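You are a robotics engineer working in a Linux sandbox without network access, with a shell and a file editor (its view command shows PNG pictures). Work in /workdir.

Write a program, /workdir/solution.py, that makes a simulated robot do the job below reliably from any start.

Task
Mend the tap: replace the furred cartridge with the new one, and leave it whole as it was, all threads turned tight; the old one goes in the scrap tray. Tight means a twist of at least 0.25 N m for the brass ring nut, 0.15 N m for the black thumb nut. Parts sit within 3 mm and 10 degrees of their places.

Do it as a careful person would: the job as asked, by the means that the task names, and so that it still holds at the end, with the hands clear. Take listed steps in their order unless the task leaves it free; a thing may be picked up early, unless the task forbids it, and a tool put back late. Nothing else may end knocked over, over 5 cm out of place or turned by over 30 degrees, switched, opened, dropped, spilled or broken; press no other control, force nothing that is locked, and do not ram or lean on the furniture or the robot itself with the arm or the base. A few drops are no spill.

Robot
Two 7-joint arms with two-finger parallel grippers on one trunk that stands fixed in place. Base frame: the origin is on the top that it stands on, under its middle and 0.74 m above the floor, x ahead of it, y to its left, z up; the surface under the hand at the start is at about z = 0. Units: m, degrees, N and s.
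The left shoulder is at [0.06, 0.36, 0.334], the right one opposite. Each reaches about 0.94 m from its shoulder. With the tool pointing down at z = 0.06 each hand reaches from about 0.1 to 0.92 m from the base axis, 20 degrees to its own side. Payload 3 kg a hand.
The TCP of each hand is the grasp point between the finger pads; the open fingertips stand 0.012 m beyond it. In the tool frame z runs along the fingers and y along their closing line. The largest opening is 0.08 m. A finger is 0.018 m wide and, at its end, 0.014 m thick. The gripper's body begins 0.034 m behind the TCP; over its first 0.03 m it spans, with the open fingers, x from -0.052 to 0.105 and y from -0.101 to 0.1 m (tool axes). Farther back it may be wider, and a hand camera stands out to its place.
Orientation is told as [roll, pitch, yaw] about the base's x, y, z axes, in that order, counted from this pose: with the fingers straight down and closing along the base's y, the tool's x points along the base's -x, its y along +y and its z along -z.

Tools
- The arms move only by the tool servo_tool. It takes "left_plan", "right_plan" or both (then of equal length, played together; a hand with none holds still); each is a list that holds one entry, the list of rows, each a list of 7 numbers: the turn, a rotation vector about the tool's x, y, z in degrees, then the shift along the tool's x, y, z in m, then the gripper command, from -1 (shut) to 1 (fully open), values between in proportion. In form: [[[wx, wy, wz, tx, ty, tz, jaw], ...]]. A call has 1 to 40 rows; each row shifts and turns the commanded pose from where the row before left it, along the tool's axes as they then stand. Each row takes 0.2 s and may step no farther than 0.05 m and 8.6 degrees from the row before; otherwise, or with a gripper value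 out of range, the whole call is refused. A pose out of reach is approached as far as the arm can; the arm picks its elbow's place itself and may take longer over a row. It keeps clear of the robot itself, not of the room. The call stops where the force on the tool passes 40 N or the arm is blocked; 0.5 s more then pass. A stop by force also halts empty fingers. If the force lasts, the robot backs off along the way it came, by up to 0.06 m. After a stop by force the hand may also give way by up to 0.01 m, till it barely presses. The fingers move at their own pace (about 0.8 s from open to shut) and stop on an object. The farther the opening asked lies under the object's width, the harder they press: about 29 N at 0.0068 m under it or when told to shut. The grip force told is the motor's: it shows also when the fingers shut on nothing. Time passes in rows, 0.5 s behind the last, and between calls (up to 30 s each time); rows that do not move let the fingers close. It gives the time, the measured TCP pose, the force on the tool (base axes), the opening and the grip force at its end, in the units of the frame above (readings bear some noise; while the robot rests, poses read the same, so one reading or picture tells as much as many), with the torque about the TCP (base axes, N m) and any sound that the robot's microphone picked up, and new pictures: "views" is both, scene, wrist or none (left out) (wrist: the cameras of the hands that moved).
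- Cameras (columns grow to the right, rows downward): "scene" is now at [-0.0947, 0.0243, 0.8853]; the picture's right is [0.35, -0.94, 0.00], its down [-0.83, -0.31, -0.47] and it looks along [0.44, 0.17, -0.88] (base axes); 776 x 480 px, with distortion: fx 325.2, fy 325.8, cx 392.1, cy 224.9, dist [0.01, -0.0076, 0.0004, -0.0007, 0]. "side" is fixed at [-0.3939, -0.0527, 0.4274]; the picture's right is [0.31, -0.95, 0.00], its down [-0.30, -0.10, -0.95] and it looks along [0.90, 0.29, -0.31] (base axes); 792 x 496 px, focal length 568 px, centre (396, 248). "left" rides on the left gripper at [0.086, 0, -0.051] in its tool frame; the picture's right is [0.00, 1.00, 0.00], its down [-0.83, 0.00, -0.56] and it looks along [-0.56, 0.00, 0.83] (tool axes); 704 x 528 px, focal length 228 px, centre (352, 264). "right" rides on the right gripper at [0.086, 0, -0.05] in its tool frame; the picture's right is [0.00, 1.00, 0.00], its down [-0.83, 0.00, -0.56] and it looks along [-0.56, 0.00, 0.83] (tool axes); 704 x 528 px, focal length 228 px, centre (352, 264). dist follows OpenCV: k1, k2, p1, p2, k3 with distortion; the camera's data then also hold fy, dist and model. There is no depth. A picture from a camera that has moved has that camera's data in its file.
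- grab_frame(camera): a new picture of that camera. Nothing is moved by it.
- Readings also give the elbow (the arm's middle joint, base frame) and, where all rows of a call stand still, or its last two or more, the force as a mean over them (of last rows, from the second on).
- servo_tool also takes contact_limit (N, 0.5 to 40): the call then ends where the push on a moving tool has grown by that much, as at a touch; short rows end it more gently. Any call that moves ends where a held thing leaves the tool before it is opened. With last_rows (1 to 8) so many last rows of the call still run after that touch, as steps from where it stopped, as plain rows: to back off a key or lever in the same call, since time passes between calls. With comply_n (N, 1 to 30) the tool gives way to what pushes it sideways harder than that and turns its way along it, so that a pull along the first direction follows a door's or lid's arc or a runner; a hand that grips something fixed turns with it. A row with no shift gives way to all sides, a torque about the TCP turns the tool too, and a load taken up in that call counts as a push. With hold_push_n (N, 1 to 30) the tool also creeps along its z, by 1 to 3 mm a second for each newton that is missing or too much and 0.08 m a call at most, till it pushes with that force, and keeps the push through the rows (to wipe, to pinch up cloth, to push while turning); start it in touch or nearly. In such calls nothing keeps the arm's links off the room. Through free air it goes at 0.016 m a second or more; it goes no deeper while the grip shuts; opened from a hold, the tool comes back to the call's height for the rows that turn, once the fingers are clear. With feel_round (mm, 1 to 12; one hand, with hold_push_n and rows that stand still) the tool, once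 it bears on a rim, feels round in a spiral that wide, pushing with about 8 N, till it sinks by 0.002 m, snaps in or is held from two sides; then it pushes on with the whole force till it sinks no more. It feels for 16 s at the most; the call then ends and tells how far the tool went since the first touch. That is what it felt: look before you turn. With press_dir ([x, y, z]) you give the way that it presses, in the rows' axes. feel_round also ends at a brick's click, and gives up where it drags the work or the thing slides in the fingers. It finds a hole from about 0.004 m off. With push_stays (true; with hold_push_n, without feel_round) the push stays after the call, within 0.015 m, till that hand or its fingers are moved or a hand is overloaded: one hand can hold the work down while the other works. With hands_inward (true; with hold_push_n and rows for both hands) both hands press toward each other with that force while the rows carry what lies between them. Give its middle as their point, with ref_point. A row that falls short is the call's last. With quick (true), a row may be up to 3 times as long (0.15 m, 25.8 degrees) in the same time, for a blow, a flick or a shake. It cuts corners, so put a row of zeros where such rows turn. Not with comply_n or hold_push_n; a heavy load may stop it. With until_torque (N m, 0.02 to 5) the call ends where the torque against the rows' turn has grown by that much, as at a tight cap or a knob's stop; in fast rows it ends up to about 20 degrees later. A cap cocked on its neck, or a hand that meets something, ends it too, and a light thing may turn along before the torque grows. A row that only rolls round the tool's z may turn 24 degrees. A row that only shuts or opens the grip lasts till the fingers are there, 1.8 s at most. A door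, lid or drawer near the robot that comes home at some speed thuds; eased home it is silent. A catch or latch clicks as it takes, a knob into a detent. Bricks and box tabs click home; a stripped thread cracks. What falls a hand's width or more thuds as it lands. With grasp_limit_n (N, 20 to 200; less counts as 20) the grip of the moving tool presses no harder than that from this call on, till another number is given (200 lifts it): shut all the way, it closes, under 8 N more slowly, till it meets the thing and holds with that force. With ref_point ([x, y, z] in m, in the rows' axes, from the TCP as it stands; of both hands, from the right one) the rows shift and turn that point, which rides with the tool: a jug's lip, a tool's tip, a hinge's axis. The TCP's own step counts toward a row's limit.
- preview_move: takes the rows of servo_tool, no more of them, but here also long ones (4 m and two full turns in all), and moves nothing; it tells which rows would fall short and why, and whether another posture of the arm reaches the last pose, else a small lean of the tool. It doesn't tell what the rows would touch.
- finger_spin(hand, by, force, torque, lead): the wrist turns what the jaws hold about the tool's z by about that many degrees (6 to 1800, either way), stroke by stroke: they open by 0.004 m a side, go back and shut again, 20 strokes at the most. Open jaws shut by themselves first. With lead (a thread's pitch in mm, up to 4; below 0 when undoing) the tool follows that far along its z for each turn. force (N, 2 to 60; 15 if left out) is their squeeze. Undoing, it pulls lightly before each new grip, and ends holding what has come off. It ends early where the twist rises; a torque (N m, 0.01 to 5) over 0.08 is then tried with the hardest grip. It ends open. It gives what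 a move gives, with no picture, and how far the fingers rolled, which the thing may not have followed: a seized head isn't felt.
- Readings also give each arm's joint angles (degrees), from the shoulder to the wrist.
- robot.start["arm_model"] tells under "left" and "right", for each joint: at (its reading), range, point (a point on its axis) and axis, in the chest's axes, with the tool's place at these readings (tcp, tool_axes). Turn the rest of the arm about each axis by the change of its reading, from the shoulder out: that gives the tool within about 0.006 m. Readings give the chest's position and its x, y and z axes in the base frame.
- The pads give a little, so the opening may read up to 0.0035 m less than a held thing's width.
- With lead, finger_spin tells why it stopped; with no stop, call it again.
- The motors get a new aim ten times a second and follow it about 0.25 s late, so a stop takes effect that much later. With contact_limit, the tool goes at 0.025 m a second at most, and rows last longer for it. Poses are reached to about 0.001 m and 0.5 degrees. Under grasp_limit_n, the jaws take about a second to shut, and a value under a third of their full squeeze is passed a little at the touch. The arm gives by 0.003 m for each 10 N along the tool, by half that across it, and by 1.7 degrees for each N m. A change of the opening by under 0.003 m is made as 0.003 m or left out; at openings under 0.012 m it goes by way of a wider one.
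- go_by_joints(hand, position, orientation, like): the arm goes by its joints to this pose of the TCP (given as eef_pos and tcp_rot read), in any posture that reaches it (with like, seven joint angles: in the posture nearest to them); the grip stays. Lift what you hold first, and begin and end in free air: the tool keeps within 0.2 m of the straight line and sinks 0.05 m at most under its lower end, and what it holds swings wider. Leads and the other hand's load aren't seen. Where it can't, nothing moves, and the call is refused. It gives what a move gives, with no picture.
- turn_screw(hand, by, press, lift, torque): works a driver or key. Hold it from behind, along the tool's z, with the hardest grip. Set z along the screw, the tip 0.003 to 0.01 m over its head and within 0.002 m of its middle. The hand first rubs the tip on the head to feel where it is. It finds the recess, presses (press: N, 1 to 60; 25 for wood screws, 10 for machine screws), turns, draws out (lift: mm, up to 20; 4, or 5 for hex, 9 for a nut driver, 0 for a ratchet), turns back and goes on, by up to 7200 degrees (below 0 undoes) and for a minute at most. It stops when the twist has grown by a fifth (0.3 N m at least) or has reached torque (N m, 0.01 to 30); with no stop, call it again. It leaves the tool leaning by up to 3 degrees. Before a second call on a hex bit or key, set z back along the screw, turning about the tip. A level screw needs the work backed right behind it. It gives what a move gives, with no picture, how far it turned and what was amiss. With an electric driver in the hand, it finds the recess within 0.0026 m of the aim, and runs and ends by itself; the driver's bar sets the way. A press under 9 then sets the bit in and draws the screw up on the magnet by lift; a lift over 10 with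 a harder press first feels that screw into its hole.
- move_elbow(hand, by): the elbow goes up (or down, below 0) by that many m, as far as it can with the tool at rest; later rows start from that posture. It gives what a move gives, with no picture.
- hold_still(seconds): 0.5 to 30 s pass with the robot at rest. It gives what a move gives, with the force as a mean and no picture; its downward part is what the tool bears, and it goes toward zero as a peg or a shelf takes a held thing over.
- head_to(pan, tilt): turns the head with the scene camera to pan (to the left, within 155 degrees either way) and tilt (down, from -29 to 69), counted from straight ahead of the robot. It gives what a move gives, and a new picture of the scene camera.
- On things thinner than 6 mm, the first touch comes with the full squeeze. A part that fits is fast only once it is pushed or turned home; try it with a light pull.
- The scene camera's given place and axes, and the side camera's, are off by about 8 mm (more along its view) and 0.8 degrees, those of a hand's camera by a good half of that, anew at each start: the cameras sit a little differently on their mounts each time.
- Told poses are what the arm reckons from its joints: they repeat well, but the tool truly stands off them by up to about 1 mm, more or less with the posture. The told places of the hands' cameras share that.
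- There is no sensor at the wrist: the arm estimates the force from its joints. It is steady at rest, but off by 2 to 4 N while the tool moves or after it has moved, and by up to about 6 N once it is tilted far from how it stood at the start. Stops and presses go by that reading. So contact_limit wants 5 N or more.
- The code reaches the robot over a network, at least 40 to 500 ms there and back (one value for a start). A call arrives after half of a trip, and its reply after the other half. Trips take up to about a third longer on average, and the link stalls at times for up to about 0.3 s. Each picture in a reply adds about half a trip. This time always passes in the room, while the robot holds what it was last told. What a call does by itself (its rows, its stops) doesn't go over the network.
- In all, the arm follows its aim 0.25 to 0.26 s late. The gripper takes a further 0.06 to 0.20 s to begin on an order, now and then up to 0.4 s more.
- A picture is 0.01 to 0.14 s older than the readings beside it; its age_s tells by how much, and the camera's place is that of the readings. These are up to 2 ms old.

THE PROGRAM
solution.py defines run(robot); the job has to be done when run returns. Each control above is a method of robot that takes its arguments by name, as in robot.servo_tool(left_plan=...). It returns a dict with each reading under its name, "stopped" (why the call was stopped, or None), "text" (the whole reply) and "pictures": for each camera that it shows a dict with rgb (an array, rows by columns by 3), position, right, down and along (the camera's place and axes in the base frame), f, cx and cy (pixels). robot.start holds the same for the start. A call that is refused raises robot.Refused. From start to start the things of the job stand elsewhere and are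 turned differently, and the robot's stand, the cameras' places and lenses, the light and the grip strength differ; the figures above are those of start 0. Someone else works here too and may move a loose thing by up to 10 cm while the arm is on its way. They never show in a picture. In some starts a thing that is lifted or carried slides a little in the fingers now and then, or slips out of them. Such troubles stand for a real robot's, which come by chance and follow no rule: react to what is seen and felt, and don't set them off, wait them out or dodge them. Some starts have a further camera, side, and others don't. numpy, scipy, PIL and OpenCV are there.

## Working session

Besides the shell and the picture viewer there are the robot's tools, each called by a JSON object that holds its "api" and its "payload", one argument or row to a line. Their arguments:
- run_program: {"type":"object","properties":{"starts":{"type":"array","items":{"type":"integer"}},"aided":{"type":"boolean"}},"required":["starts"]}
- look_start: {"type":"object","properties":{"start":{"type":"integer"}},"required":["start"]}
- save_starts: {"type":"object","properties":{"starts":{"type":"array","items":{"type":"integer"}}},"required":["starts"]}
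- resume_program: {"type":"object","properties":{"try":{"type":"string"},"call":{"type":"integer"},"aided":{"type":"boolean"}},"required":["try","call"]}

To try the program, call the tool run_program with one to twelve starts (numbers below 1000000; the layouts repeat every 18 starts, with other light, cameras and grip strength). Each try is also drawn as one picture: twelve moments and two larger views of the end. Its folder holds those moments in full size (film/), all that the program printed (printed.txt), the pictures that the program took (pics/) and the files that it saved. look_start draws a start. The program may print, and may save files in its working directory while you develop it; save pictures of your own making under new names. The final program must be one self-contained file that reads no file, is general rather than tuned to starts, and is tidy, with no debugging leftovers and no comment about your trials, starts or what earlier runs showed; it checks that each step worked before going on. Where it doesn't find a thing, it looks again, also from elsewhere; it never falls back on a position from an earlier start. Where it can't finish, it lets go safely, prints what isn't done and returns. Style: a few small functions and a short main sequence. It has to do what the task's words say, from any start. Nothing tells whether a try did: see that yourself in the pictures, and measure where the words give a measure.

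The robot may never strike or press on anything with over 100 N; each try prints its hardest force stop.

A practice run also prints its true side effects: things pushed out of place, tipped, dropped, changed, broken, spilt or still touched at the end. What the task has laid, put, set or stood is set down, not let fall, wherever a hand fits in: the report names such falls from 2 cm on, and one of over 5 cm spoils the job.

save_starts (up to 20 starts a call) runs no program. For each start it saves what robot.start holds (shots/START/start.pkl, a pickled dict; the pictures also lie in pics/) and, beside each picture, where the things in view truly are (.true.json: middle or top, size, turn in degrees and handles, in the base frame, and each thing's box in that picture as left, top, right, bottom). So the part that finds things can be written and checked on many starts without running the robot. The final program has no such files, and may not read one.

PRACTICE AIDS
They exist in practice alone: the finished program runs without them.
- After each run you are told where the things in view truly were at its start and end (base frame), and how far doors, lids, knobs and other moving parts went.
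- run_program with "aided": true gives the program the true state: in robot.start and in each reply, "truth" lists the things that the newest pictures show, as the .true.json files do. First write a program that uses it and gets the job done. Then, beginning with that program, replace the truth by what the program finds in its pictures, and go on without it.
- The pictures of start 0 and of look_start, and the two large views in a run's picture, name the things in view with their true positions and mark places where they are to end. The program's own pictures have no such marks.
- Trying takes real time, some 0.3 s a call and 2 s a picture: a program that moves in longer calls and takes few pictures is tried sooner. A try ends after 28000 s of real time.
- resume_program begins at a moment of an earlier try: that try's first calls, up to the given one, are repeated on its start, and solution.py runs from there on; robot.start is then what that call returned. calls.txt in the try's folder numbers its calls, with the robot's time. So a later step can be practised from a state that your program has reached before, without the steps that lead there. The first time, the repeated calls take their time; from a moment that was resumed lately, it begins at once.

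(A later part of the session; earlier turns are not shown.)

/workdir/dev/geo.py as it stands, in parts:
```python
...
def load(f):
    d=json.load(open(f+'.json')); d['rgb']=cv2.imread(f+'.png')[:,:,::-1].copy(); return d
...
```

```bash
cd /workdir && cat dev/collect.py
```

```text
import json, time
LOG = []
def note(tag, arm):
    r, h = arm.reply, arm.hand
    heard = [l for l in r['text'].split('\n') if l.startswith(('heard', 'fingers rolled'))]
    print('%-22s' % tag, 't%4.0f' % r['t'], np.round(arm.pose[:3, 3] * 1000, 1), 'y%4.0f' % r[h + '_tcp_rot'][2], 'F', r[h + '_contact_force'], 'gap', r[h + '_finger_gap'], 'q', np.round(arm.read('joint angles')).astype(int), (r['stopped'] or '')[-60:], heard, flush=True)

class Job:
    def __init__(self, robot):
        self.robot, self.scene = robot, Scene([Arm(robot, h).shoulder for h in ('left', 'right')])
        S = self.scene; T = {t['name']: t for t in robot.start['truth']}
        k = T['black thumb nut']
        S.tap.pose = pose((*k['centre'][:2], 0), k['yaw'])
        S.tray.pose = pose((*T['mixer scrap']['top'][:2], 0), T['mixer scrap']['yaw'])
        S.leaflet.pose = pose((*T['leaflet']['centre'][:2], 0), T['leaflet']['yaw'])
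        for p in S.parts[:5]: p.pose = S.seat(p)
        self.arm = Arm(robot, 'left' if k['centre'][1] > 0 else 'right')
        self.update(S.new, T['cartridge'])
        self.n = 0
    def update(self, part, t):
        if t['tilt'] > 12: raise GiveUp(f"{part.name} tilted {t}")
        off = {'cartridge': (0, .0015, 0), 'furred cartridge': (0, .0015, 0), 'mixer lever': (-.0305, 0, 0)}.get(part.name, (0, 0, 0))
        new = pose((*t['centre'][:2], t['foot_top_z'][0] if t['foot_top_z'][0] > .002 else 0), t['yaw']) @ pose(off)
        if part.pose is not None and norm(new[:3, 3] - part.pose[:3, 3]) > .005: print('MOVED', part.name, part.pose[:3, 3], new[:3, 3])
        part.pose = new
    def snap(self, tag, part=None):
        r = self.robot.grab_frame(camera=self.arm.hand)
        pic = r['pictures'][self.arm.hand]; self.n += 1
        name = 'v%03d_%s' % (self.n, tag.replace(' ', '_'))
        cv2.imwrite(name + '.png', pic['rgb'][:, :, ::-1])
        json.dump({**{k: np.asarray(v).tolist() for k, v in pic.items() if k != 'rgb'}, 'tool': self.arm.pose.tolist(), 'gap': float(self.arm.read('finger_gap')), 'truth': r['truth'], 'load': self.arm.load and self.arm.load.name, 'grasp': self.arm.grasp.tolist() if self.arm.load else None}, open(name + '.json', 'w'))
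        for t in r['truth']:
            if part and t['name'] == part.name: return t
    def tour(self, tag, at, looks):
        arm = self.arm; b = heading(at - arm.shoulder); s = arm.model['axis'][0, 2]
        for z, d in looks:
            goal = pose((*at[:2], z), b + s * d) @ DOWN
            if arm.strain(raised(goal, .2 - z), 2) < 9 and arm.clearance(arm.solve(goal), self.scene.obstacles(), .08) > .015:
                arm.travel(goal, self.scene.obstacles()); self.snap(tag)
    def options(self, part, at, yaw, tilts=(0,)):
        for tilt in tilts:
            for side in part.sides or range(0, 360, 20):
                yield side, tilt, pose(at + [0, 0, part.hold], yaw + side, tilt) @ DOWN
    def free(self, goal, points, gap, margin):
        return all(self.arm.strain(raised(goal, up), 2) < 9 and self.arm.clearance(self.arm.solve(raised(goal, up)), points, gap) > (margin if up < .05 else max(margin, .016)) for up in (0, .04, .08, .12))
    def turn_cost(self, goal):
        return abs(self.arm.solve(goal)[6] - self.arm.read('joint angles')[6]) / 200
    def take(self, part):
        S, arm = self.scene, self.arm
        gap = min(.08, part.width + .026); pts = S.obstacles(part); cands = []
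        for side, tilt, goal in self.options(part, part.pose[:3, 3], heading(part.pose[:3, 0]), (0, 15, -15, 30, -30, 40, -40, 48) if part.hold > .05 else (0,)):
            c = arm.strain(goal)
            if c < 9 and self.free(goal, pts, gap, .006):
                c += self.turn_cost(goal) + (5 + abs(tilt) / 20 if tilt else 0) + (min(4, arm.strain(S.seat(part) @ pose((0, 0, part.hold), side) @ DOWN, .5)) + 1.5 * (side != part.sides[0]) if part.sides else 0)
                cands.append((c, side, tilt, goal))
        if not cands: raise GiveUp('no grasp for ' + part.name)
        c, side, tilt, goal = min(cands, key=lambda c: c[0]); print('grasp', part.name, side, tilt, round(c, 2))
        arm.jaws(gap); arm.travel(raised(goal, max(.05, .12 - goal[2, 3])), S.obstacles())
        before = part.pose; self.update(part, self.snap('hover ' + part.name, part))
        if norm(before[:3, 3] - part.pose[:3, 3]) > .01: raise Retry('moved')
        goal = pose(part.pose[:3, 3] + [0, 0, part.hold], heading(part.pose[:3, 0]) + side if part.sides else heading(goal[:3, 1]) - 90, tilt) @ DOWN
        self.close_on(part, goal)
        self.lift(part, .12 - goal[2, 3])
        return tilt == 0 and (not part.sides or arm.strain(S.seat(part) @ inv(arm.grasp), .5) < 9)
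    def close_on(self, part, goal):
        arm = self.arm
        arm.settle(raised(goal, arm.pose[2, 3] - goal[2, 3]))
        short = arm.creep(goal); note('down', arm)
        if short > .004: raise GiveUp('blocked')
        arm.settle(goal); self.snap('open ' + part.name); arm.jaws(0); note('grip ' + part.name, arm)
        if abs(arm.read('finger_gap') - part.width) > .004: raise GiveUp('bad grip')
    def lift(self, part, by):
        arm = self.arm
        arm.load, arm.grasp, part.pose = part, inv(arm.pose) @ part.pose, None
        self.snap('shut ' + part.name)
        arm.move(raised(arm.pose, max(by, .03)), step=.008); note('lifted', arm); self.snap('held ' + part.name)
    def spot_for(self, part):
        S, arm = self.scene, self.arm; pts = S.obstacles(); b = heading(S.tap.pose[:3, 3] - arm.shoulder)
        grid = [arm.shoulder * [1, 1, 0] + r * np.array([np.cos(a), np.sin(a), 0]) for r in np.arange(.38, .63, .02) for a in np.radians(np.arange(b - 60, b + 60, 3))]
        for at in sorted(grid, key=lambda g: norm(g - S.tap.pose[:3, 3])):
            if norm((pts - at)[:, :2], axis=1).min() < .07 + (.04 if part is S.lever else 0) or abs(at[1]) > .5: continue
            c = [(arm.strain(g) + self.turn_cost(g), i, g) for i, yaw in enumerate(range(0, 360, 20)) if arm.strain(g := pose(at, yaw) @ inv(arm.grasp)) < 1 and self.free(g, pts, .08, .018)]
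            if part.sides: c = [x for x in c if self.free(x[2] @ arm.grasp @ pose((0, 0, part.hold), part.sides[0]) @ DOWN, pts, .08, .018) and arm.strain(x[2] @ arm.grasp @ pose((0, 0, part.hold), part.sides[0]) @ DOWN) < 1]
            if len(c) >= 2: return min(c)[2]
        raise GiveUp('no spot')
    def put(self, part, goal):
        S, arm = self.scene, self.arm
        arm.travel(raised(goal, .09), S.obstacles()); self.snap('held ' + part.name)
        arm.creep(raised(goal, -.0015)); note('put', arm); self.snap('held ' + part.name)
        self.release(part, .12 - goal[2, 3])
        self.update(part, self.snap('left ' + part.name, part))
    def release(self, part, up):
        arm = self.arm
        part.pose, arm.load = arm.pose @ arm.grasp, None
        arm.jaws(min(.08, part.width + .02)); self.snap('open ' + part.name); arm.move(raised(arm.pose, max(up, .05)))
    def spin(self, part, way):
        S, arm = self.scene, self.arm; turned = 0
        for _ in range(9):
            foot = part.seat + (turned if way < 0 else 1300 - turned) / 360 * part.pitch / 1000
            if turned:
                arm.settle(pose((*S.tap.pose[:2, 3], max(foot + part.hold, .1245 + .0012 * (way > 0)) if part is S.knob or way > 0 else .1245), heading(arm.pose[:3, 1]) - 90) @ DOWN)
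            by = 120 if way > 0 and not turned else 400
            stopped = arm.call('finger_spin', hand=arm.hand, by=way * by, lead=way * part.pitch, force=20, torque=part.torque if way > 0 else 1.0); note('spin', arm)
            turned += by; arm.jaw = float(arm.read('finger_gap')) / .04 - 1
            t = self.snap('spin ' + part.name, part); print('    ', t and (t['centre'], t['yaw'], t['tilt']))
            if stopped: return stopped
    def remove(self, part):
        S, arm = self.scene, self.arm
        side = 180 if part is not S.old else 90
        goal = pose((*S.tap.pose[:2, 3], max(part.seat + part.hold, .1245)), heading(S.tap.pose[:3, 0]) + side) @ DOWN
        arm.jaws(min(.08, part.width + .022)); arm.travel(raised(goal, .2 - goal[2, 3]), S.obstacles()); self.snap('hover ' + part.name)
        self.close_on(part, goal)
        if part.pitch:
            stopped = self.spin(part, -1)
            if 'come off' not in (stopped or ''): raise GiveUp('not off')
            arm.jaw = -1.0; self.update(part, self.snap('shut ' + part.name, part))
            part.pose[:2, 3] = arm.pose[:2, 3]
        self.lift(part, .172 - part.pose[2, 3] if part is not S.old else .05)
        if part is S.old:
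            c = [(arm.strain(g) + self.turn_cost(g), i, g) for i, yaw in enumerate(range(0, 360, 20)) if arm.strain(g := S.tray.pose @ pose((0, 0, .004), yaw) @ inv(arm.grasp), 1) < 9]
            self.put(part, min(c)[2])
        else:
            self.put(part, self.spot_for(part))
    def mount(self, part):
        S, arm = self.scene, self.arm
        for _ in range(3):
            if self.take(part): break
            self.put(part, self.spot_for(part))
        else: raise GiveUp('relays')
        c = [(arm.strain(g, .5) + self.turn_cost(g), i, g) for i, yaw in enumerate([0] if part.sides else range(0, 360, 20)) if arm.strain(g := S.seat(part, yaw) @ inv(arm.grasp), .5) < 9]
        goal = min(c)[2]; top = .112 if part is S.new else .157
        arm.travel(raised(goal, top + .016 - part.seat), S.obstacles()); self.snap('held ' + part.name)
        rest = {1.0: .0035, 1.5: .0055, 0: .0015 * (part is S.cover)}[part.pitch]
        for _ in range(4):
            arm.creep(pose((*(arm.pose if _ else goal)[:2, 3], goal[2, 3] + rest - .003), heading(goal[:3, 1]) - 90) @ DOWN); note('mount +%.1f' % (1000 * (arm.pose[2, 3] - goal[2, 3])), arm)
            if arm.pose[2, 3] < goal[2, 3] + rest + .0018: break
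            arm.follow([arm.pose] * 4, hold_push_n=8, feel_round=3); note('feel +%.1f' % (1000 * (arm.pose[2, 3] - goal[2, 3])), arm)
        self.snap('held ' + part.name)
        if part.pitch:
            part.pose, arm.load = S.seat(part), None
            self.spin(part, 1); arm.move(raised(arm.pose, .2 - arm.pose[2, 3]))
        else:
            arm.creep(raised(arm.pose, -.006), 18 if part is not S.lever else 8); note('press +%.1f' % (1000 * (arm.pose[2, 3] - goal[2, 3])), arm)
            self.release(part, .2 - arm.pose[2, 3])
        t = self.snap('left ' + part.name, part); print('    mounted', t); self.update(part, t)
    def again(self, step, part):
        for _ in range(3):
            try: return step(part)
            except Retry as why:
                print('RETRY', why); note('retry', self.arm)
                if part.pose is None:
                    self.arm.move(raised(self.arm.pose, .25 - self.arm.pose[2, 3])); self.arm.jaws(.08)
                    self.snap('lost ' + part.name); self.robot.grab_frame(camera='scene')
                    self.tour('lost ' + part.name, self.scene.tap.pose[:3, 3], [(.28, 0), (.28, 120)])
                    t = self.snap('lost ' + part.name, part); print('   lost at', t)
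                    if not t: raise GiveUp('unseen')
                    self.update(part, t)
                    if step == self.remove and not self.scene.on_tap(part): return

def run(robot):
    job = Job(robot); S = job.scene; tap = S.tap.pose[:3, 3]
    try:
        job.tour('tap', tap, [(.3, -60), (.2, -80), (.2, 0), (.3, 30), (.2, 90), (.3, 120), (.2, 170)])
        for part in S.parts[:5]:
            job.again(job.remove, part)
            job.tour('around ' + part.name, part.pose[:3, 3], [(part.high[2] + .035, d) for d in (-40, 60, 160)])
            job.tour('tap', tap, [(.19, -60), (.19, 50), (.19, 160)])
        for part in [S.new] + S.parts[3::-1]:
            if part is S.new: job.tour('around ' + part.name, part.pose[:3, 3], [(.19, d) for d in (-40, 60, 160)])
            job.again(job.mount, part)
        job.tour('tap', tap, [(.2, 0), (.2, 120)])
        print('done')
    except GiveUp as why:
        print('GIVE UP', why); note('end', job.arm); job.snap('end')
    print('.' * 1500)
```

```bash
cd /workdir && cat dev/geo.py dev/m2.py dev/show.py dev/fake.py; cat /tmp/t.py; ls runs; ls runs/015_start7 | head -300 | grep png | tr '\n' ' '
```

```text
import json, numpy as np, cv2
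from scipy.spatial import ConvexHull
from scipy.spatial.transform import Rotation
from scipy.optimize import least_squares
from scipy.ndimage import map_coordinates
def frame(p=(0,0,0),yaw=0.0):
    T=np.eye(4); T[:3,:3]=Rotation.from_euler('z',yaw,degrees=True).as_matrix(); T[:3,3]=p; return T
def twist(v):
    T=np.eye(4); T[:3,:3]=Rotation.from_rotvec(v[3:]).as_matrix(); T[:3,3]=v[:3]; return T
def apply(T,P): return P@T[:3,:3].T+T[:3,3]
inv=np.linalg.inv
def load(f):
    d=json.load(open(f+'.json')); d['rgb']=cv2.imread(f+'.png')[:,:,::-1].copy(); return d
class View:
    def __init__(s,pic):
        s.pic=pic; s.told=np.eye(4); s.told[:3]=np.array([pic['right'],pic['down'],pic['along'],pic['position']]).T
        s.pose=s.told
        s.f=np.array([pic['f'],pic.get('fy',pic['f'])]); s.c=np.array([pic['cx'],pic['cy']])
        s.img=cv2.GaussianBlur(np.log(pic['rgb'].astype(np.float32)+12),(0,0),0.7)
    def project(s,P,pose=None):
        Q=apply(inv(s.pose if pose is None else pose),P)
        return Q[...,:2]/np.maximum(Q[...,2:],1e-3)*s.f+s.c-0.5
    def ground(s,uv,z):
        d=np.append((np.array(uv)+0.5-s.c)/s.f,1)@s.pose[:3,:3].T
        return s.pose[:3,3]+d*(z-s.pose[2,3])/d[2]
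class Solid:
    def __init__(s,V,colour=None,step=0.002):
        V=np.array(V,float); h=ConvexHull(V); s.V=V; s.colour=colour
        s.planes=np.unique(h.equations.round(7),axis=0); N=h.equations[:,:3]; E=[]
        for i,(tri,nb) in enumerate(zip(h.simplices,h.neighbors)):
            for k,j in enumerate(nb):
                if j>i and N[i]@N[j]<0.9999:
                    a,b=V[np.delete(tri,k)]; L=np.linalg.norm(b-a); n=max(1,int(round(L/step)))
                    E+=[[a+(b-a)*(m+0.5)/n,(b-a)/L,N[i],N[j]] for m in range(n)]
        s.E=np.array(E)
    def hides(s,eye,P):
        room=-(s.planes[:,:3]@eye+s.planes[:,3])-3e-4; rate=(P-eye)@s.planes[:,:3].T
        with np.errstate(divide='ignore',invalid='ignore'): t=room/rate
        return np.where(rate<0,t,0).max(1)<np.where(rate>=0,t,1).min(1).clip(max=1)
def lathe(profile,colour=None,n=36,at=(0,0)):
    a=np.arange(n)*2*np.pi/n
    return Solid([[at[0]+r*np.cos(t),at[1]+r*np.sin(t),z] for r,z in profile for t in a],colour)
def block(x,y,z,colour=None): return Solid([[a,b,c] for a in x for b in y for c in z],colour)
def outline(model,eye,hide=()):
    E=np.concatenate([s.E for s in model]); look=eye-E[:,0]
    f1,f2=(E[:,2]*look).sum(1)>0,(E[:,3]*look).sum(1)>0
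    E=E[(f1!=f2)|(f1&((E[:,2]*E[:,3]).sum(1)<0.9))]
    for s in list(model)+list(hide): E=E[~s.hides(eye,E[:,0])]
    return E[:,0],E[:,1]
def draw(view,items,sc=3,box=None):
    im=cv2.resize(view.pic['rgb'][:,:,::-1],None,fx=sc,fy=sc,interpolation=cv2.INTER_CUBIC); allp=[]
    for model,T in items:
        P,D=outline(model,apply(inv(T),view.pose[:3,3])); uv=view.project(apply(T,P)); allp.append(uv)
        for u in uv:
            if 0<=u[0]<view.img.shape[1] and 0<=u[1]<view.img.shape[0]: cv2.circle(im,tuple(np.round(((u+0.5)*sc-0.5)*16).astype(int)),14,(0,255,0),-1,cv2.LINE_AA,4)
    if box is None:
        uv=np.concatenate(allp); box=[*np.maximum(uv.min(0)-12,0),*(uv.max(0)+12)]
    x0,y0,x1,y1=[int(v*sc) for v in box]
    return im[y0:y1,x0:x1]
def sheet(ims,cols,out='/tmp/a.png'):
    h=max(i.shape[0] for i in ims);w=max(i.shape[1] for i in ims)
    ims=[cv2.copyMakeBorder(i,0,h-i.shape[0],0,w-i.shape[1],0) for i in ims]
    while len(ims)%cols: ims.append(ims[0]*0)
    cv2.imwrite(out,np.vstack([np.hstack(ims[i:i+cols]) for i in range(0,len(ims),cols)]))
def match(view,model,T,reach,hide=()):
    P,D=outline(model,apply(inv(T),view.pose[:3,3]),hide)
    uv=view.project(apply(T,P)); d=view.project(apply(T,P+D*1e-4))-uv
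    n=d[:,::-1]*[1,-1]/np.linalg.norm(d,axis=1,keepdims=True)
    ok=(uv>4).all(1)&(uv<[view.img.shape[1]-5,455]).all(1); P,uv,n=P[ok],uv[ok],n[ok]
    if not len(P): return P,uv,n,np.zeros(0),np.zeros(0)
    off=np.arange(-reach-1,reach+1.1,0.5); at=(uv[:,None]+off[:,None]*n[:,None]).astype(np.float32)
    t=(n[:,None,::-1]*[1,-1]).astype(np.float32)
    c=sum(cv2.remap(view.img,at+k*t,None,cv2.INTER_CUBIC) for k in(-1,0,1))/3
    g=np.linalg.norm(c[:,2:]-c[:,:-2],axis=2); off=off[2:-2]; a,b,c=g[:,:-2],g[:,1:-1],g[:,2:]
    merit=np.where((b>=a)&(b>c),np.minimum(b,0.25),0)*np.exp(-(off/reach)**2)
    i=np.arange(len(P)); k=merit.argmax(1); a,b,c=a[i,k],b[i,k],c[i,k]
    shift=off[k]+0.25*np.clip((a-c)/np.minimum(a-2*b+c,-1e-6),-1,1)
    return P,uv+shift[:,None]*n,n,np.where(merit[i,k]>0,np.clip(b/0.15-0.2,0,1),0),shift
def fit(items,x0,place,prior,reaches=(8,5,3,2)):
    # items: (view, model); place(x,i)->(T,cam mount)
    x=np.array(x0,float)
    for reach in reaches:
        M=[]
        for i,(v,m) in enumerate(items):
            T,C=place(x,i); v.pose=v.told@C; M.append(match(v,m,T,reach))
        def res(y):
            r=[(y-x0)/prior*0.5]
            for i,((v,m),(P,uv,n,w,_)) in enumerate(zip(items,M)):
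                T,C=place(y,i); r.append(((v.project(apply(T,P),v.told@C)-uv)*n).sum(1)*w)
            return np.concatenate(r)
        x=least_squares(res,x,x_scale=prior,loss='cauchy',f_scale=reach/5).x
    for i,(v,m) in enumerate(items): v.pose=v.told@place(x,i)[1]
    return x,[float(((np.abs(m[4])<1)*m[3]).mean().round(2)) for m in M]
import sys; sys.path.insert(0,'/workdir/dev')
from geo import *
R='/workdir/runs/'
plate=[block((-.06,.06),(-.05,.05),(0,.018)),lathe([(.0275,.018),(.0275,.098)]),block((0,.14),(-.012,.012),(.048,.063))]
cover=[lathe([(.0275,.098),(.0275,.122),(.0235,.126)]),lathe([(.0125,.1255),(.0125,.1261)])]
lever=[lathe([(.019,.129),(.019,.147),(.016,.15)]),block((0,.08),(-.008,.008),(.137,.145))]
knob=[lathe([(.0125,.15),(.0125,.167)])]
F=[('002_start0/pics/002',3),('002_start0/pics/004',3),('002_start0/pics/007',3),('002_start0/pics/009',3),('002_start0/pics/013',3),('004_start0/pics/063',1),('005_start0/pics/082',0),('005_start0/pics/101',0),('005_start0/pics/113',0),('006_start0/pics/141',0),('007_start0/pics/159',0),('007_start0/pics/163',0),('007_start0/pics/181',0)]
items=[(View(load(R+f+'_left')),plate+sum([cover,lever,knob][:k],[])) for f,k in F]
x,q=fit(items,[0,0,0,0,0,0,0,0,0],lambda x,i:(frame([.375+x[6],.247+x[7],0],-135+x[8]),twist(x[:6])),np.array([.004]*3+[.008]*3+[.01,.01,5]))
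print(x.round(4),q)
T=frame([.375+x[6],.247+x[7],0],-135+x[8])
sheet([draw(items[i][0],[(items[i][1],T)],3,b) for i,b in [(1,(170,110,450,350)),(3,(170,130,450,350)),(2,(220,100,500,340)),(9,(140,130,450,350))]],2)
import sys,cv2,glob,numpy as np
# show.py out.png scale x0 y0 x1 y1 cols files...
out,sc,x0,y0,x1,y1,cols=sys.argv[1],float(sys.argv[2]),*map(int,sys.argv[3:8])
ims=[]
for f in sys.argv[8:]:
    im=cv2.imread(f)[y0:y1,x0:x1]
    im=cv2.resize(im,None,fx=sc,fy=sc,interpolation=cv2.INTER_CUBIC if sc>1 else cv2.INTER_AREA)
    cv2.putText(im,f.split('/')[-1][:-4] if len(set(x.split('/')[1] for x in sys.argv[8:]))==1 else f.split('/')[1]+' '+f.split('/')[-1][:3],(5,18),0,0.6,(255,255,0),2)
    ims.append(im)
h=max(i.shape[0] for i in ims);w=max(i.shape[1] for i in ims)
ims=[cv2.copyMakeBorder(i,0,h-i.shape[0],0,w-i.shape[1],0) for i in ims]
while len(ims)%cols: ims.append(ims[0]*0)
cv2.imwrite(out,np.vstack([np.hstack(ims[i:i+cols]) for i in range(0,len(ims),cols)]))
"""Kinematic stand-in for the robot, to catch plain bugs before a real try."""
import sys,pickle,json,os,numpy as np
sys.path.insert(0,'/workdir'); import solution as X
class Fake:
    class Refused(Exception): pass
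    def __init__(s,n):
        s.start=pickle.load(open(f'/workdir/shots/{n}/start.pkl','rb')); T={}
        for c in ('scene','side','left','right'):
            for t in json.load(open(f'/workdir/shots/{n}/pics/000_{c}.true.json'))['things']: T[t['name']]=t
        s.start['truth']=list(T.values()); s.r=dict(s.start); s.arms={h:X.Arm(s,h) for h in('left','right')}; s.T={h:a.pose for h,a in s.arms.items()}; s.width=None; s.spun=0
    def out(s,h,stopped=None):
        T=s.T[h]; s.r=dict(s.r); s.r[h+'_eef_pos']=T[:3,3].tolist(); s.r[h+'_tcp_rot']=X.Rotation.from_matrix((T@X.DOWN)[:3,:3]).as_euler('xyz',degrees=True).tolist()
        s.r[h+'_joint angles']=s.arms[h].solve(T).tolist(); s.r['stopped']=stopped; s.r['text']=''; return s.r
    def servo_tool(s,**k):
        h='left' if 'left_plan' in k else 'right'; rows=k[h+'_plan'][0]; assert 1<=len(rows)<=40
        for r in rows:
            assert np.linalg.norm(r[:3])<=8.6 and np.linalg.norm(r[3:6])<=.05,r
            s.T[h]=s.T[h]@X.twist(r[3:6],np.radians(r[:3])); s.r['t']+=.2
            q=s.arms[h].solve(s.T[h]); 
            if q is None or q[3]>173: print('!!! limit',q)
        s.r['t']+=.7; s.r[h+'_finger_gap']=(r[6]+1)*.04 if r[6]>-1 else s.width()
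        return s.out(h)
    def finger_spin(s,hand,by,**k):
        s.spun+=abs(by); end=s.spun>1200
        if end: s.spun=0
        return s.out(hand,('come off' if by<0 else 'torque asked') if end else None)
import sys; sys.path.insert(0,'/workdir/dev')
from fake import *
import time,io,contextlib
for n in map(int,sys.argv[1:]):
    f=Fake(n); cur={}
    def snap(self,tag,part=None):
        cur['job']=self
        for p in self.scene.parts:
            if tag.endswith(' '+p.name) and tag.split(' ',1)[1]==p.name: cur['p']=p
        return {'centre':0,'yaw':0,'tilt':0}
    X.Job.snap=snap; old=X.Job.update; X.Job.update=lambda self,p,t,old=old: old(self,p,t) if p.pose is None else None
    f.width=lambda:cur['p'].width
    o=io.StringIO(); t=time.time()
    with contextlib.redirect_stdout(o): X.run(f)
    X.Job.update=old
    print(n,round(time.time()-t),f.r['t'],[l for l in o.getvalue().split('\n') if l.startswith(('grasp cart','GIVE','done','!!!'))][:6],[l[29:46] for l in o.getvalue().split('\n') if l.startswith('put')])
002_start0
003_start0
004_start0
005_start0
006_start0
007_start0
008_start0
009_start0
010_start0
011_start0
012_start1
012_start3
012_start5
012_start6
013_start1
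013_start3
013_start5
013_start6
013_start7
013_start8
014_start1
014_start3
015_start0
015_start1
015_start12
015_start14
015_start15
015_start17
015_start2
015_start3
015_start4
015_start6
015_start7
015_start8
film.png v001_tap.png v002_tap.png v003_tap.png v004_tap.png v005_tap.png v006_tap.png v007_tap.png v008_hover_black_thumb_nut.png v009_open_black_thumb_nut.png v010_spin_black_thumb_nut.png v011_spin_black_thumb_nut.png v012_spin_black_thumb_nut.png v013_shut_black_thumb_nut.png v014_shut_black_thumb_nut.png v015_held_black_thumb_nut.png v016_held_black_thumb_nut.png v017_held_black_thumb_nut.png v018_open_black_thumb_nut.png v019_left_black_thumb_nut.png v020_around_black_thumb_nut.png v021_hover_mixer_lever.png v022_open_mixer_lever.png v023_shut_mixer_lever.png v024_held_mixer_lever.png v025_held_mixer_lever.png v026_held_mixer_lever.png v027_open_mixer_lever.png v028_left_mixer_lever.png v029_around_mixer_lever.png v030_around_mixer_lever.png v031_around_mixer_lever.png v032_hover_chrome_cover.png v033_open_chrome_cover.png v034_shut_chrome_cover.png v035_held_chrome_cover.png v036_held_chrome_cover.png v037_held_chrome_cover.png v038_open_chrome_cover.png v039_left_chrome_cover.png v040_around_chrome_cover.png v041_around_chrome_cover.png v042_around_chrome_cover.png v043_hover_brass_ring_nut.png v044_open_brass_ring_nut.png v045_spin_brass_ring_nut.png v046_spin_brass_ring_nut.png v047_spin_brass_ring_nut.png v048_shut_brass_ring_nut.png v049_shut_brass_ring_nut.png v050_held_brass_ring_nut.png v051_held_brass_ring_nut.png v052_held_brass_ring_nut.png v053_open_brass_ring_nut.png v054_left_brass_ring_nut.png v055_around_brass_ring_nut.png v056_around_brass_ring_nut.png v057_around_brass_ring_nut.png v058_hover_furred_cartridge.png v059_open_furred_cartridge.png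 v060_shut_furred_cartridge.png v061_held_furred_cartridge.png v062_held_furred_cartridge.png v063_held_furred_cartridge.png v064_open_furred_cartridge.png v065_left_furred_cartridge.png v066_hover_cartridge.png v067_open_cartridge.png v068_shut_cartridge.png v069_held_cartridge.png v070_held_cartridge.png v071_held_cartridge.png v072_open_cartridge.png v073_left_cartridge.png v074_hover_cartridge.png v075_open_cartridge.png v076_shut_cartridge.png v077_held_cartridge.png v078_held_cartridge.png v079_held_cartridge.png v080_open_cartridge.png v081_left_cartridge.png v082_hover_brass_ring_nut.png v083_open_brass_ring_nut.png v084_shut_brass_ring_nut.png v085_held_brass_ring_nut.png v086_held_brass_ring_nut.png v087_held_brass_ring_nut.png v088_spin_brass_ring_nut.png v089_spin_brass_ring_nut.png v090_spin_brass_ring_nut.png v091_spin_brass_ring_nut.png v092_spin_brass_ring_nut.png v093_left_brass_ring_nut.png v094_hover_chrome_cover.png v095_open_chrome_cover.png v096_shut_chrome_cover.png v097_held_chrome_cover.png v098_held_chrome_cover.png v099_held_chrome_cover.png v100_open_chrome_cover.png v101_left_chrome_cover.png v102_hover_mixer_lever.png v103_open_mixer_lever.png v104_shut_mixer_lever.png v105_held_mixer_lever.png v106_held_mixer_lever.png v107_held_mixer_lever.png v108_open_mixer_lever.png v109_left_mixer_lever.png v110_hover_black_thumb_nut.png v111_open_black_thumb_nut.png v112_shut_black_thumb_nut.png v113_held_black_thumb_nut.png v114_held_black_thumb_nut.png v115_held_black_thumb_nut.png v116_spin_black_thumb_nut.png v117_spin_black_thumb_nut.png v118_spin_black_thumb_nut.png v119_spin_black_thumb_nut.png v120_left_black_thumb_nut.png v121_tap.png v122_tap.png 
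```

View /workdir/start0/pics/000_scene.png

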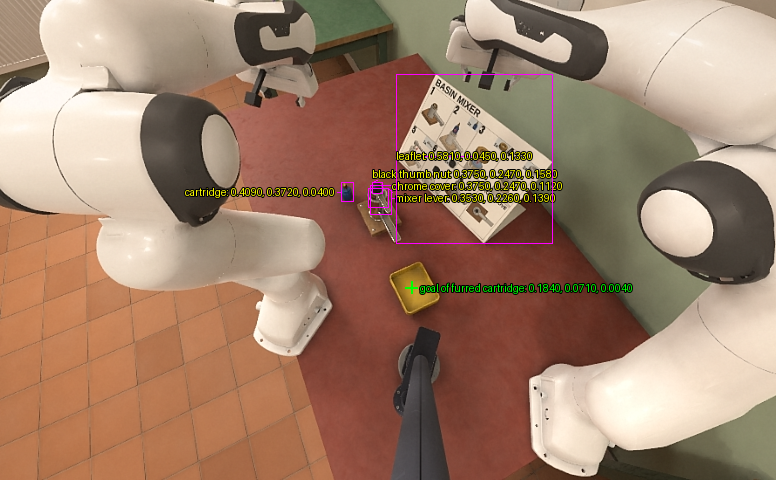

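```bash
cd /workdir && python dev/show.py /tmp/a.png 0.62 130 20 650 420 6 $(for i in $(seq 0 17); do echo shots/$i/pics/000_scene.png; done) && python - <<'E'
import json,pickle,numpy as np
for n in range(18):
    T={}
    s=pickle.load(open(f'/workdir/shots/{n}/start.pkl','rb'))
    seen={}
    for c in s['pictures']:
        for t in json.load(open(f'/workdir/shots/{n}/pics/000_{c}.true.json'))['things']: T[t['name']]=t; seen.setdefault(t['name'],[]).append(c[:2])
    f=lambda k,key='centre':(np.round(T[k].get(key,T[k].get('top'))[:2],3).tolist(),round(T[k]['yaw']))
    print(n,'tap',f('black thumb nut'),'cart',f('cartridge'),'tray',f('mixer scrap','top'),'leaf',f('leaflet'),s['head pan, tilt'],list(s['pictures'])[-1][:2], np.round(s['left_eef_pos'],2), np.round(s['right_eef_pos'],2))
E
```

```text
0 tap ([0.375, 0.247], -135) cart ([0.409, 0.372], 160) tray ([0.184, 0.071], -135) leaf ([0.581, 0.045], -122) [20.4, 61.7] si [0.44 0.51 0.33] [0.58 0.04 0.4 ]
1 tap ([0.375, 0.247], -135) cart ([0.425, 0.401], 69) tray ([0.184, 0.071], -135) leaf ([0.588, 0.072], -152) [21.2, 63.5] si [0.41 0.43 0.36] [0.56 0.03 0.38]
2 tap ([0.375, 0.247], -135) cart ([0.474, 0.271], 94) tray ([0.184, 0.071], -135) leaf ([0.607, -0.009], -132) [7.8, 65.1] si [0.43 0.47 0.43] [0.48 0.04 0.42]
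3 tap ([0.318, -0.191], -45) cart ([0.423, -0.129], -19) tray ([0.495, -0.382], -45) leaf ([0.632, -0.051], -52) [-22.5, 56.9] si [ 0.48 -0.06  0.35] [ 0.38 -0.53  0.41]
4 tap ([0.375, 0.247], -135) cart ([0.353, 0.143], 32) tray ([0.184, 0.071], -135) leaf ([0.616, 0.125], -128) [2.6, 57.6] si [0.37 0.41 0.42] [0.57 0.1  0.33]
5 tap ([0.375, 0.247], -135) cart ([0.202, 0.253], -47) tray ([0.184, 0.071], -135) leaf ([0.637, 0.13], -148) [14.1, 65.0] si [0.36 0.47 0.43] [0.55 0.1  0.33]
6 tap ([0.318, -0.191], -45) cart ([0.166, -0.071], 124) tray ([0.495, -0.382], -45) leaf ([0.582, -0.022], -26) [-32.2, 63.0] si [ 0.55 -0.11  0.38] [ 0.38 -0.56  0.36]
7 tap ([0.375, 0.247], -135) cart ([0.304, 0.49], 7) tray ([0.184, 0.071], -135) leaf ([0.558, 0.044], -153) [30.0, 64.0] si [0.36 0.51 0.44] [0.59 0.08 0.33]
8 tap ([0.318, -0.191], -45) cart ([0.265, -0.092], 12) tray ([0.495, -0.382], -45) leaf ([0.581, -0.022], -30) [-34.9, 61.8] si [ 0.48 -0.08  0.43] [ 0.41 -0.48  0.39]
9 tap ([0.375, 0.247], -135) cart ([0.47, 0.339], 40) tray ([0.184, 0.071], -135) leaf ([0.494, -0.022], -128) [5.3, 66.6] si [0.46 0.49 0.36] [0.48 0.06 0.37]
10 tap ([0.318, -0.191], -45) cart ([0.22, -0.266], -53) tray ([0.495, -0.382], -45) leaf ([0.592, -0.084], -27) [-28.7, 59.2] si [ 0.48 -0.07  0.41] [ 0.4  -0.44  0.4 ]
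11 tap ([0.375, 0.247], -135) cart ([0.511, 0.407], 29) tray ([0.184, 0.071], -135) leaf ([0.606, 0.057], -140) [12.9, 64.2] si [0.38 0.41 0.4 ] [0.49 0.01 0.38]
12 tap ([0.375, 0.247], -135) cart ([0.433, 0.15], -156) tray ([0.184, 0.071], -135) leaf ([0.676, 0.07], -136) [41.1, 58.3] si [0.44 0.51 0.33] [0.48 0.07 0.39]
13 tap ([0.318, -0.191], -45) cart ([0.084, -0.163], 69) tray ([0.495, -0.382], -45) leaf ([0.566, -0.01], -61) [-27.1, 63.4] si [ 0.48 -0.03  0.37] [ 0.45 -0.52  0.39]
14 tap ([0.375, 0.247], -135) cart ([0.447, 0.387], -95) tray ([0.184, 0.071], -135) leaf ([0.581, 0.06], -123) [30.2, 63.9] si [0.46 0.49 0.39] [0.55 0.08 0.4 ]
15 tap ([0.318, -0.191], -45) cart ([0.15, -0.081], 14) tray ([0.495, -0.382], -45) leaf ([0.625, -0.032], -35) [-32.4, 63.7] si [ 0.51 -0.03  0.43] [ 0.35 -0.46  0.35]
16 tap ([0.339, 0.212], -135) cart ([0.341, 0.376], 54) tray ([0.148, 0.035], -135) leaf ([0.539, 0.08], -148) [24.3, 62.4] si [0.35 0.54 0.44] [0.48 0.08 0.4 ]
17 tap ([0.339, 0.212], -135) cart ([0.559, 0.327], 173) tray ([0.148, 0.035], -135) leaf ([0.592, -0.053], -134) [27.4, 63.8] si [0.35 0.49 0.43] [0.48 0.09 0.4 ]
```

View /tmp/a.png

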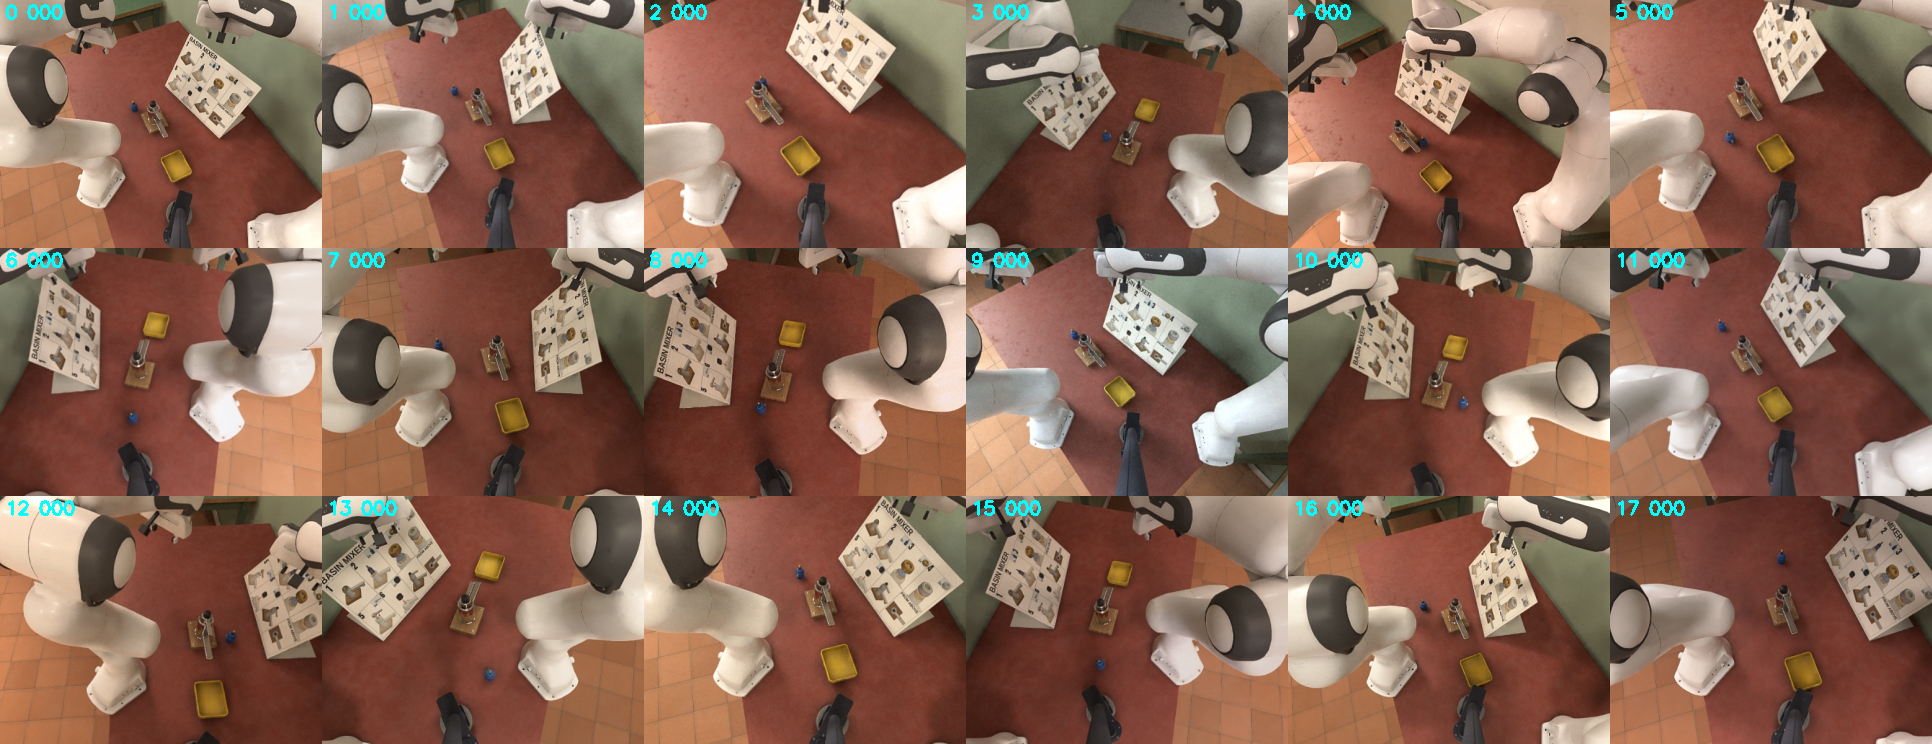

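```bash
cd /workdir && R=runs/015_start7; python dev/show.py /tmp/a.png 1.3 190 110 520 440 4 $R/v002*png $R/v005*png $R/v008*png $R/v009*png $R/v015*png $R/v019*png $R/v021*png $R/v022*png $R/v024*png $R/v028*png $R/v032*png $R/v035*png;  python dev/show.py /tmp/b.png 1.3 190 110 520 440 4 $R/v039*png $R/v043*png $R/v050*png $R/v054*png $R/v058*png $R/v061*png $R/v065*png $R/v074*png $R/v075*png $R/v078*png $R/v079*png $R/v081*png
```

```text
(no output)
```

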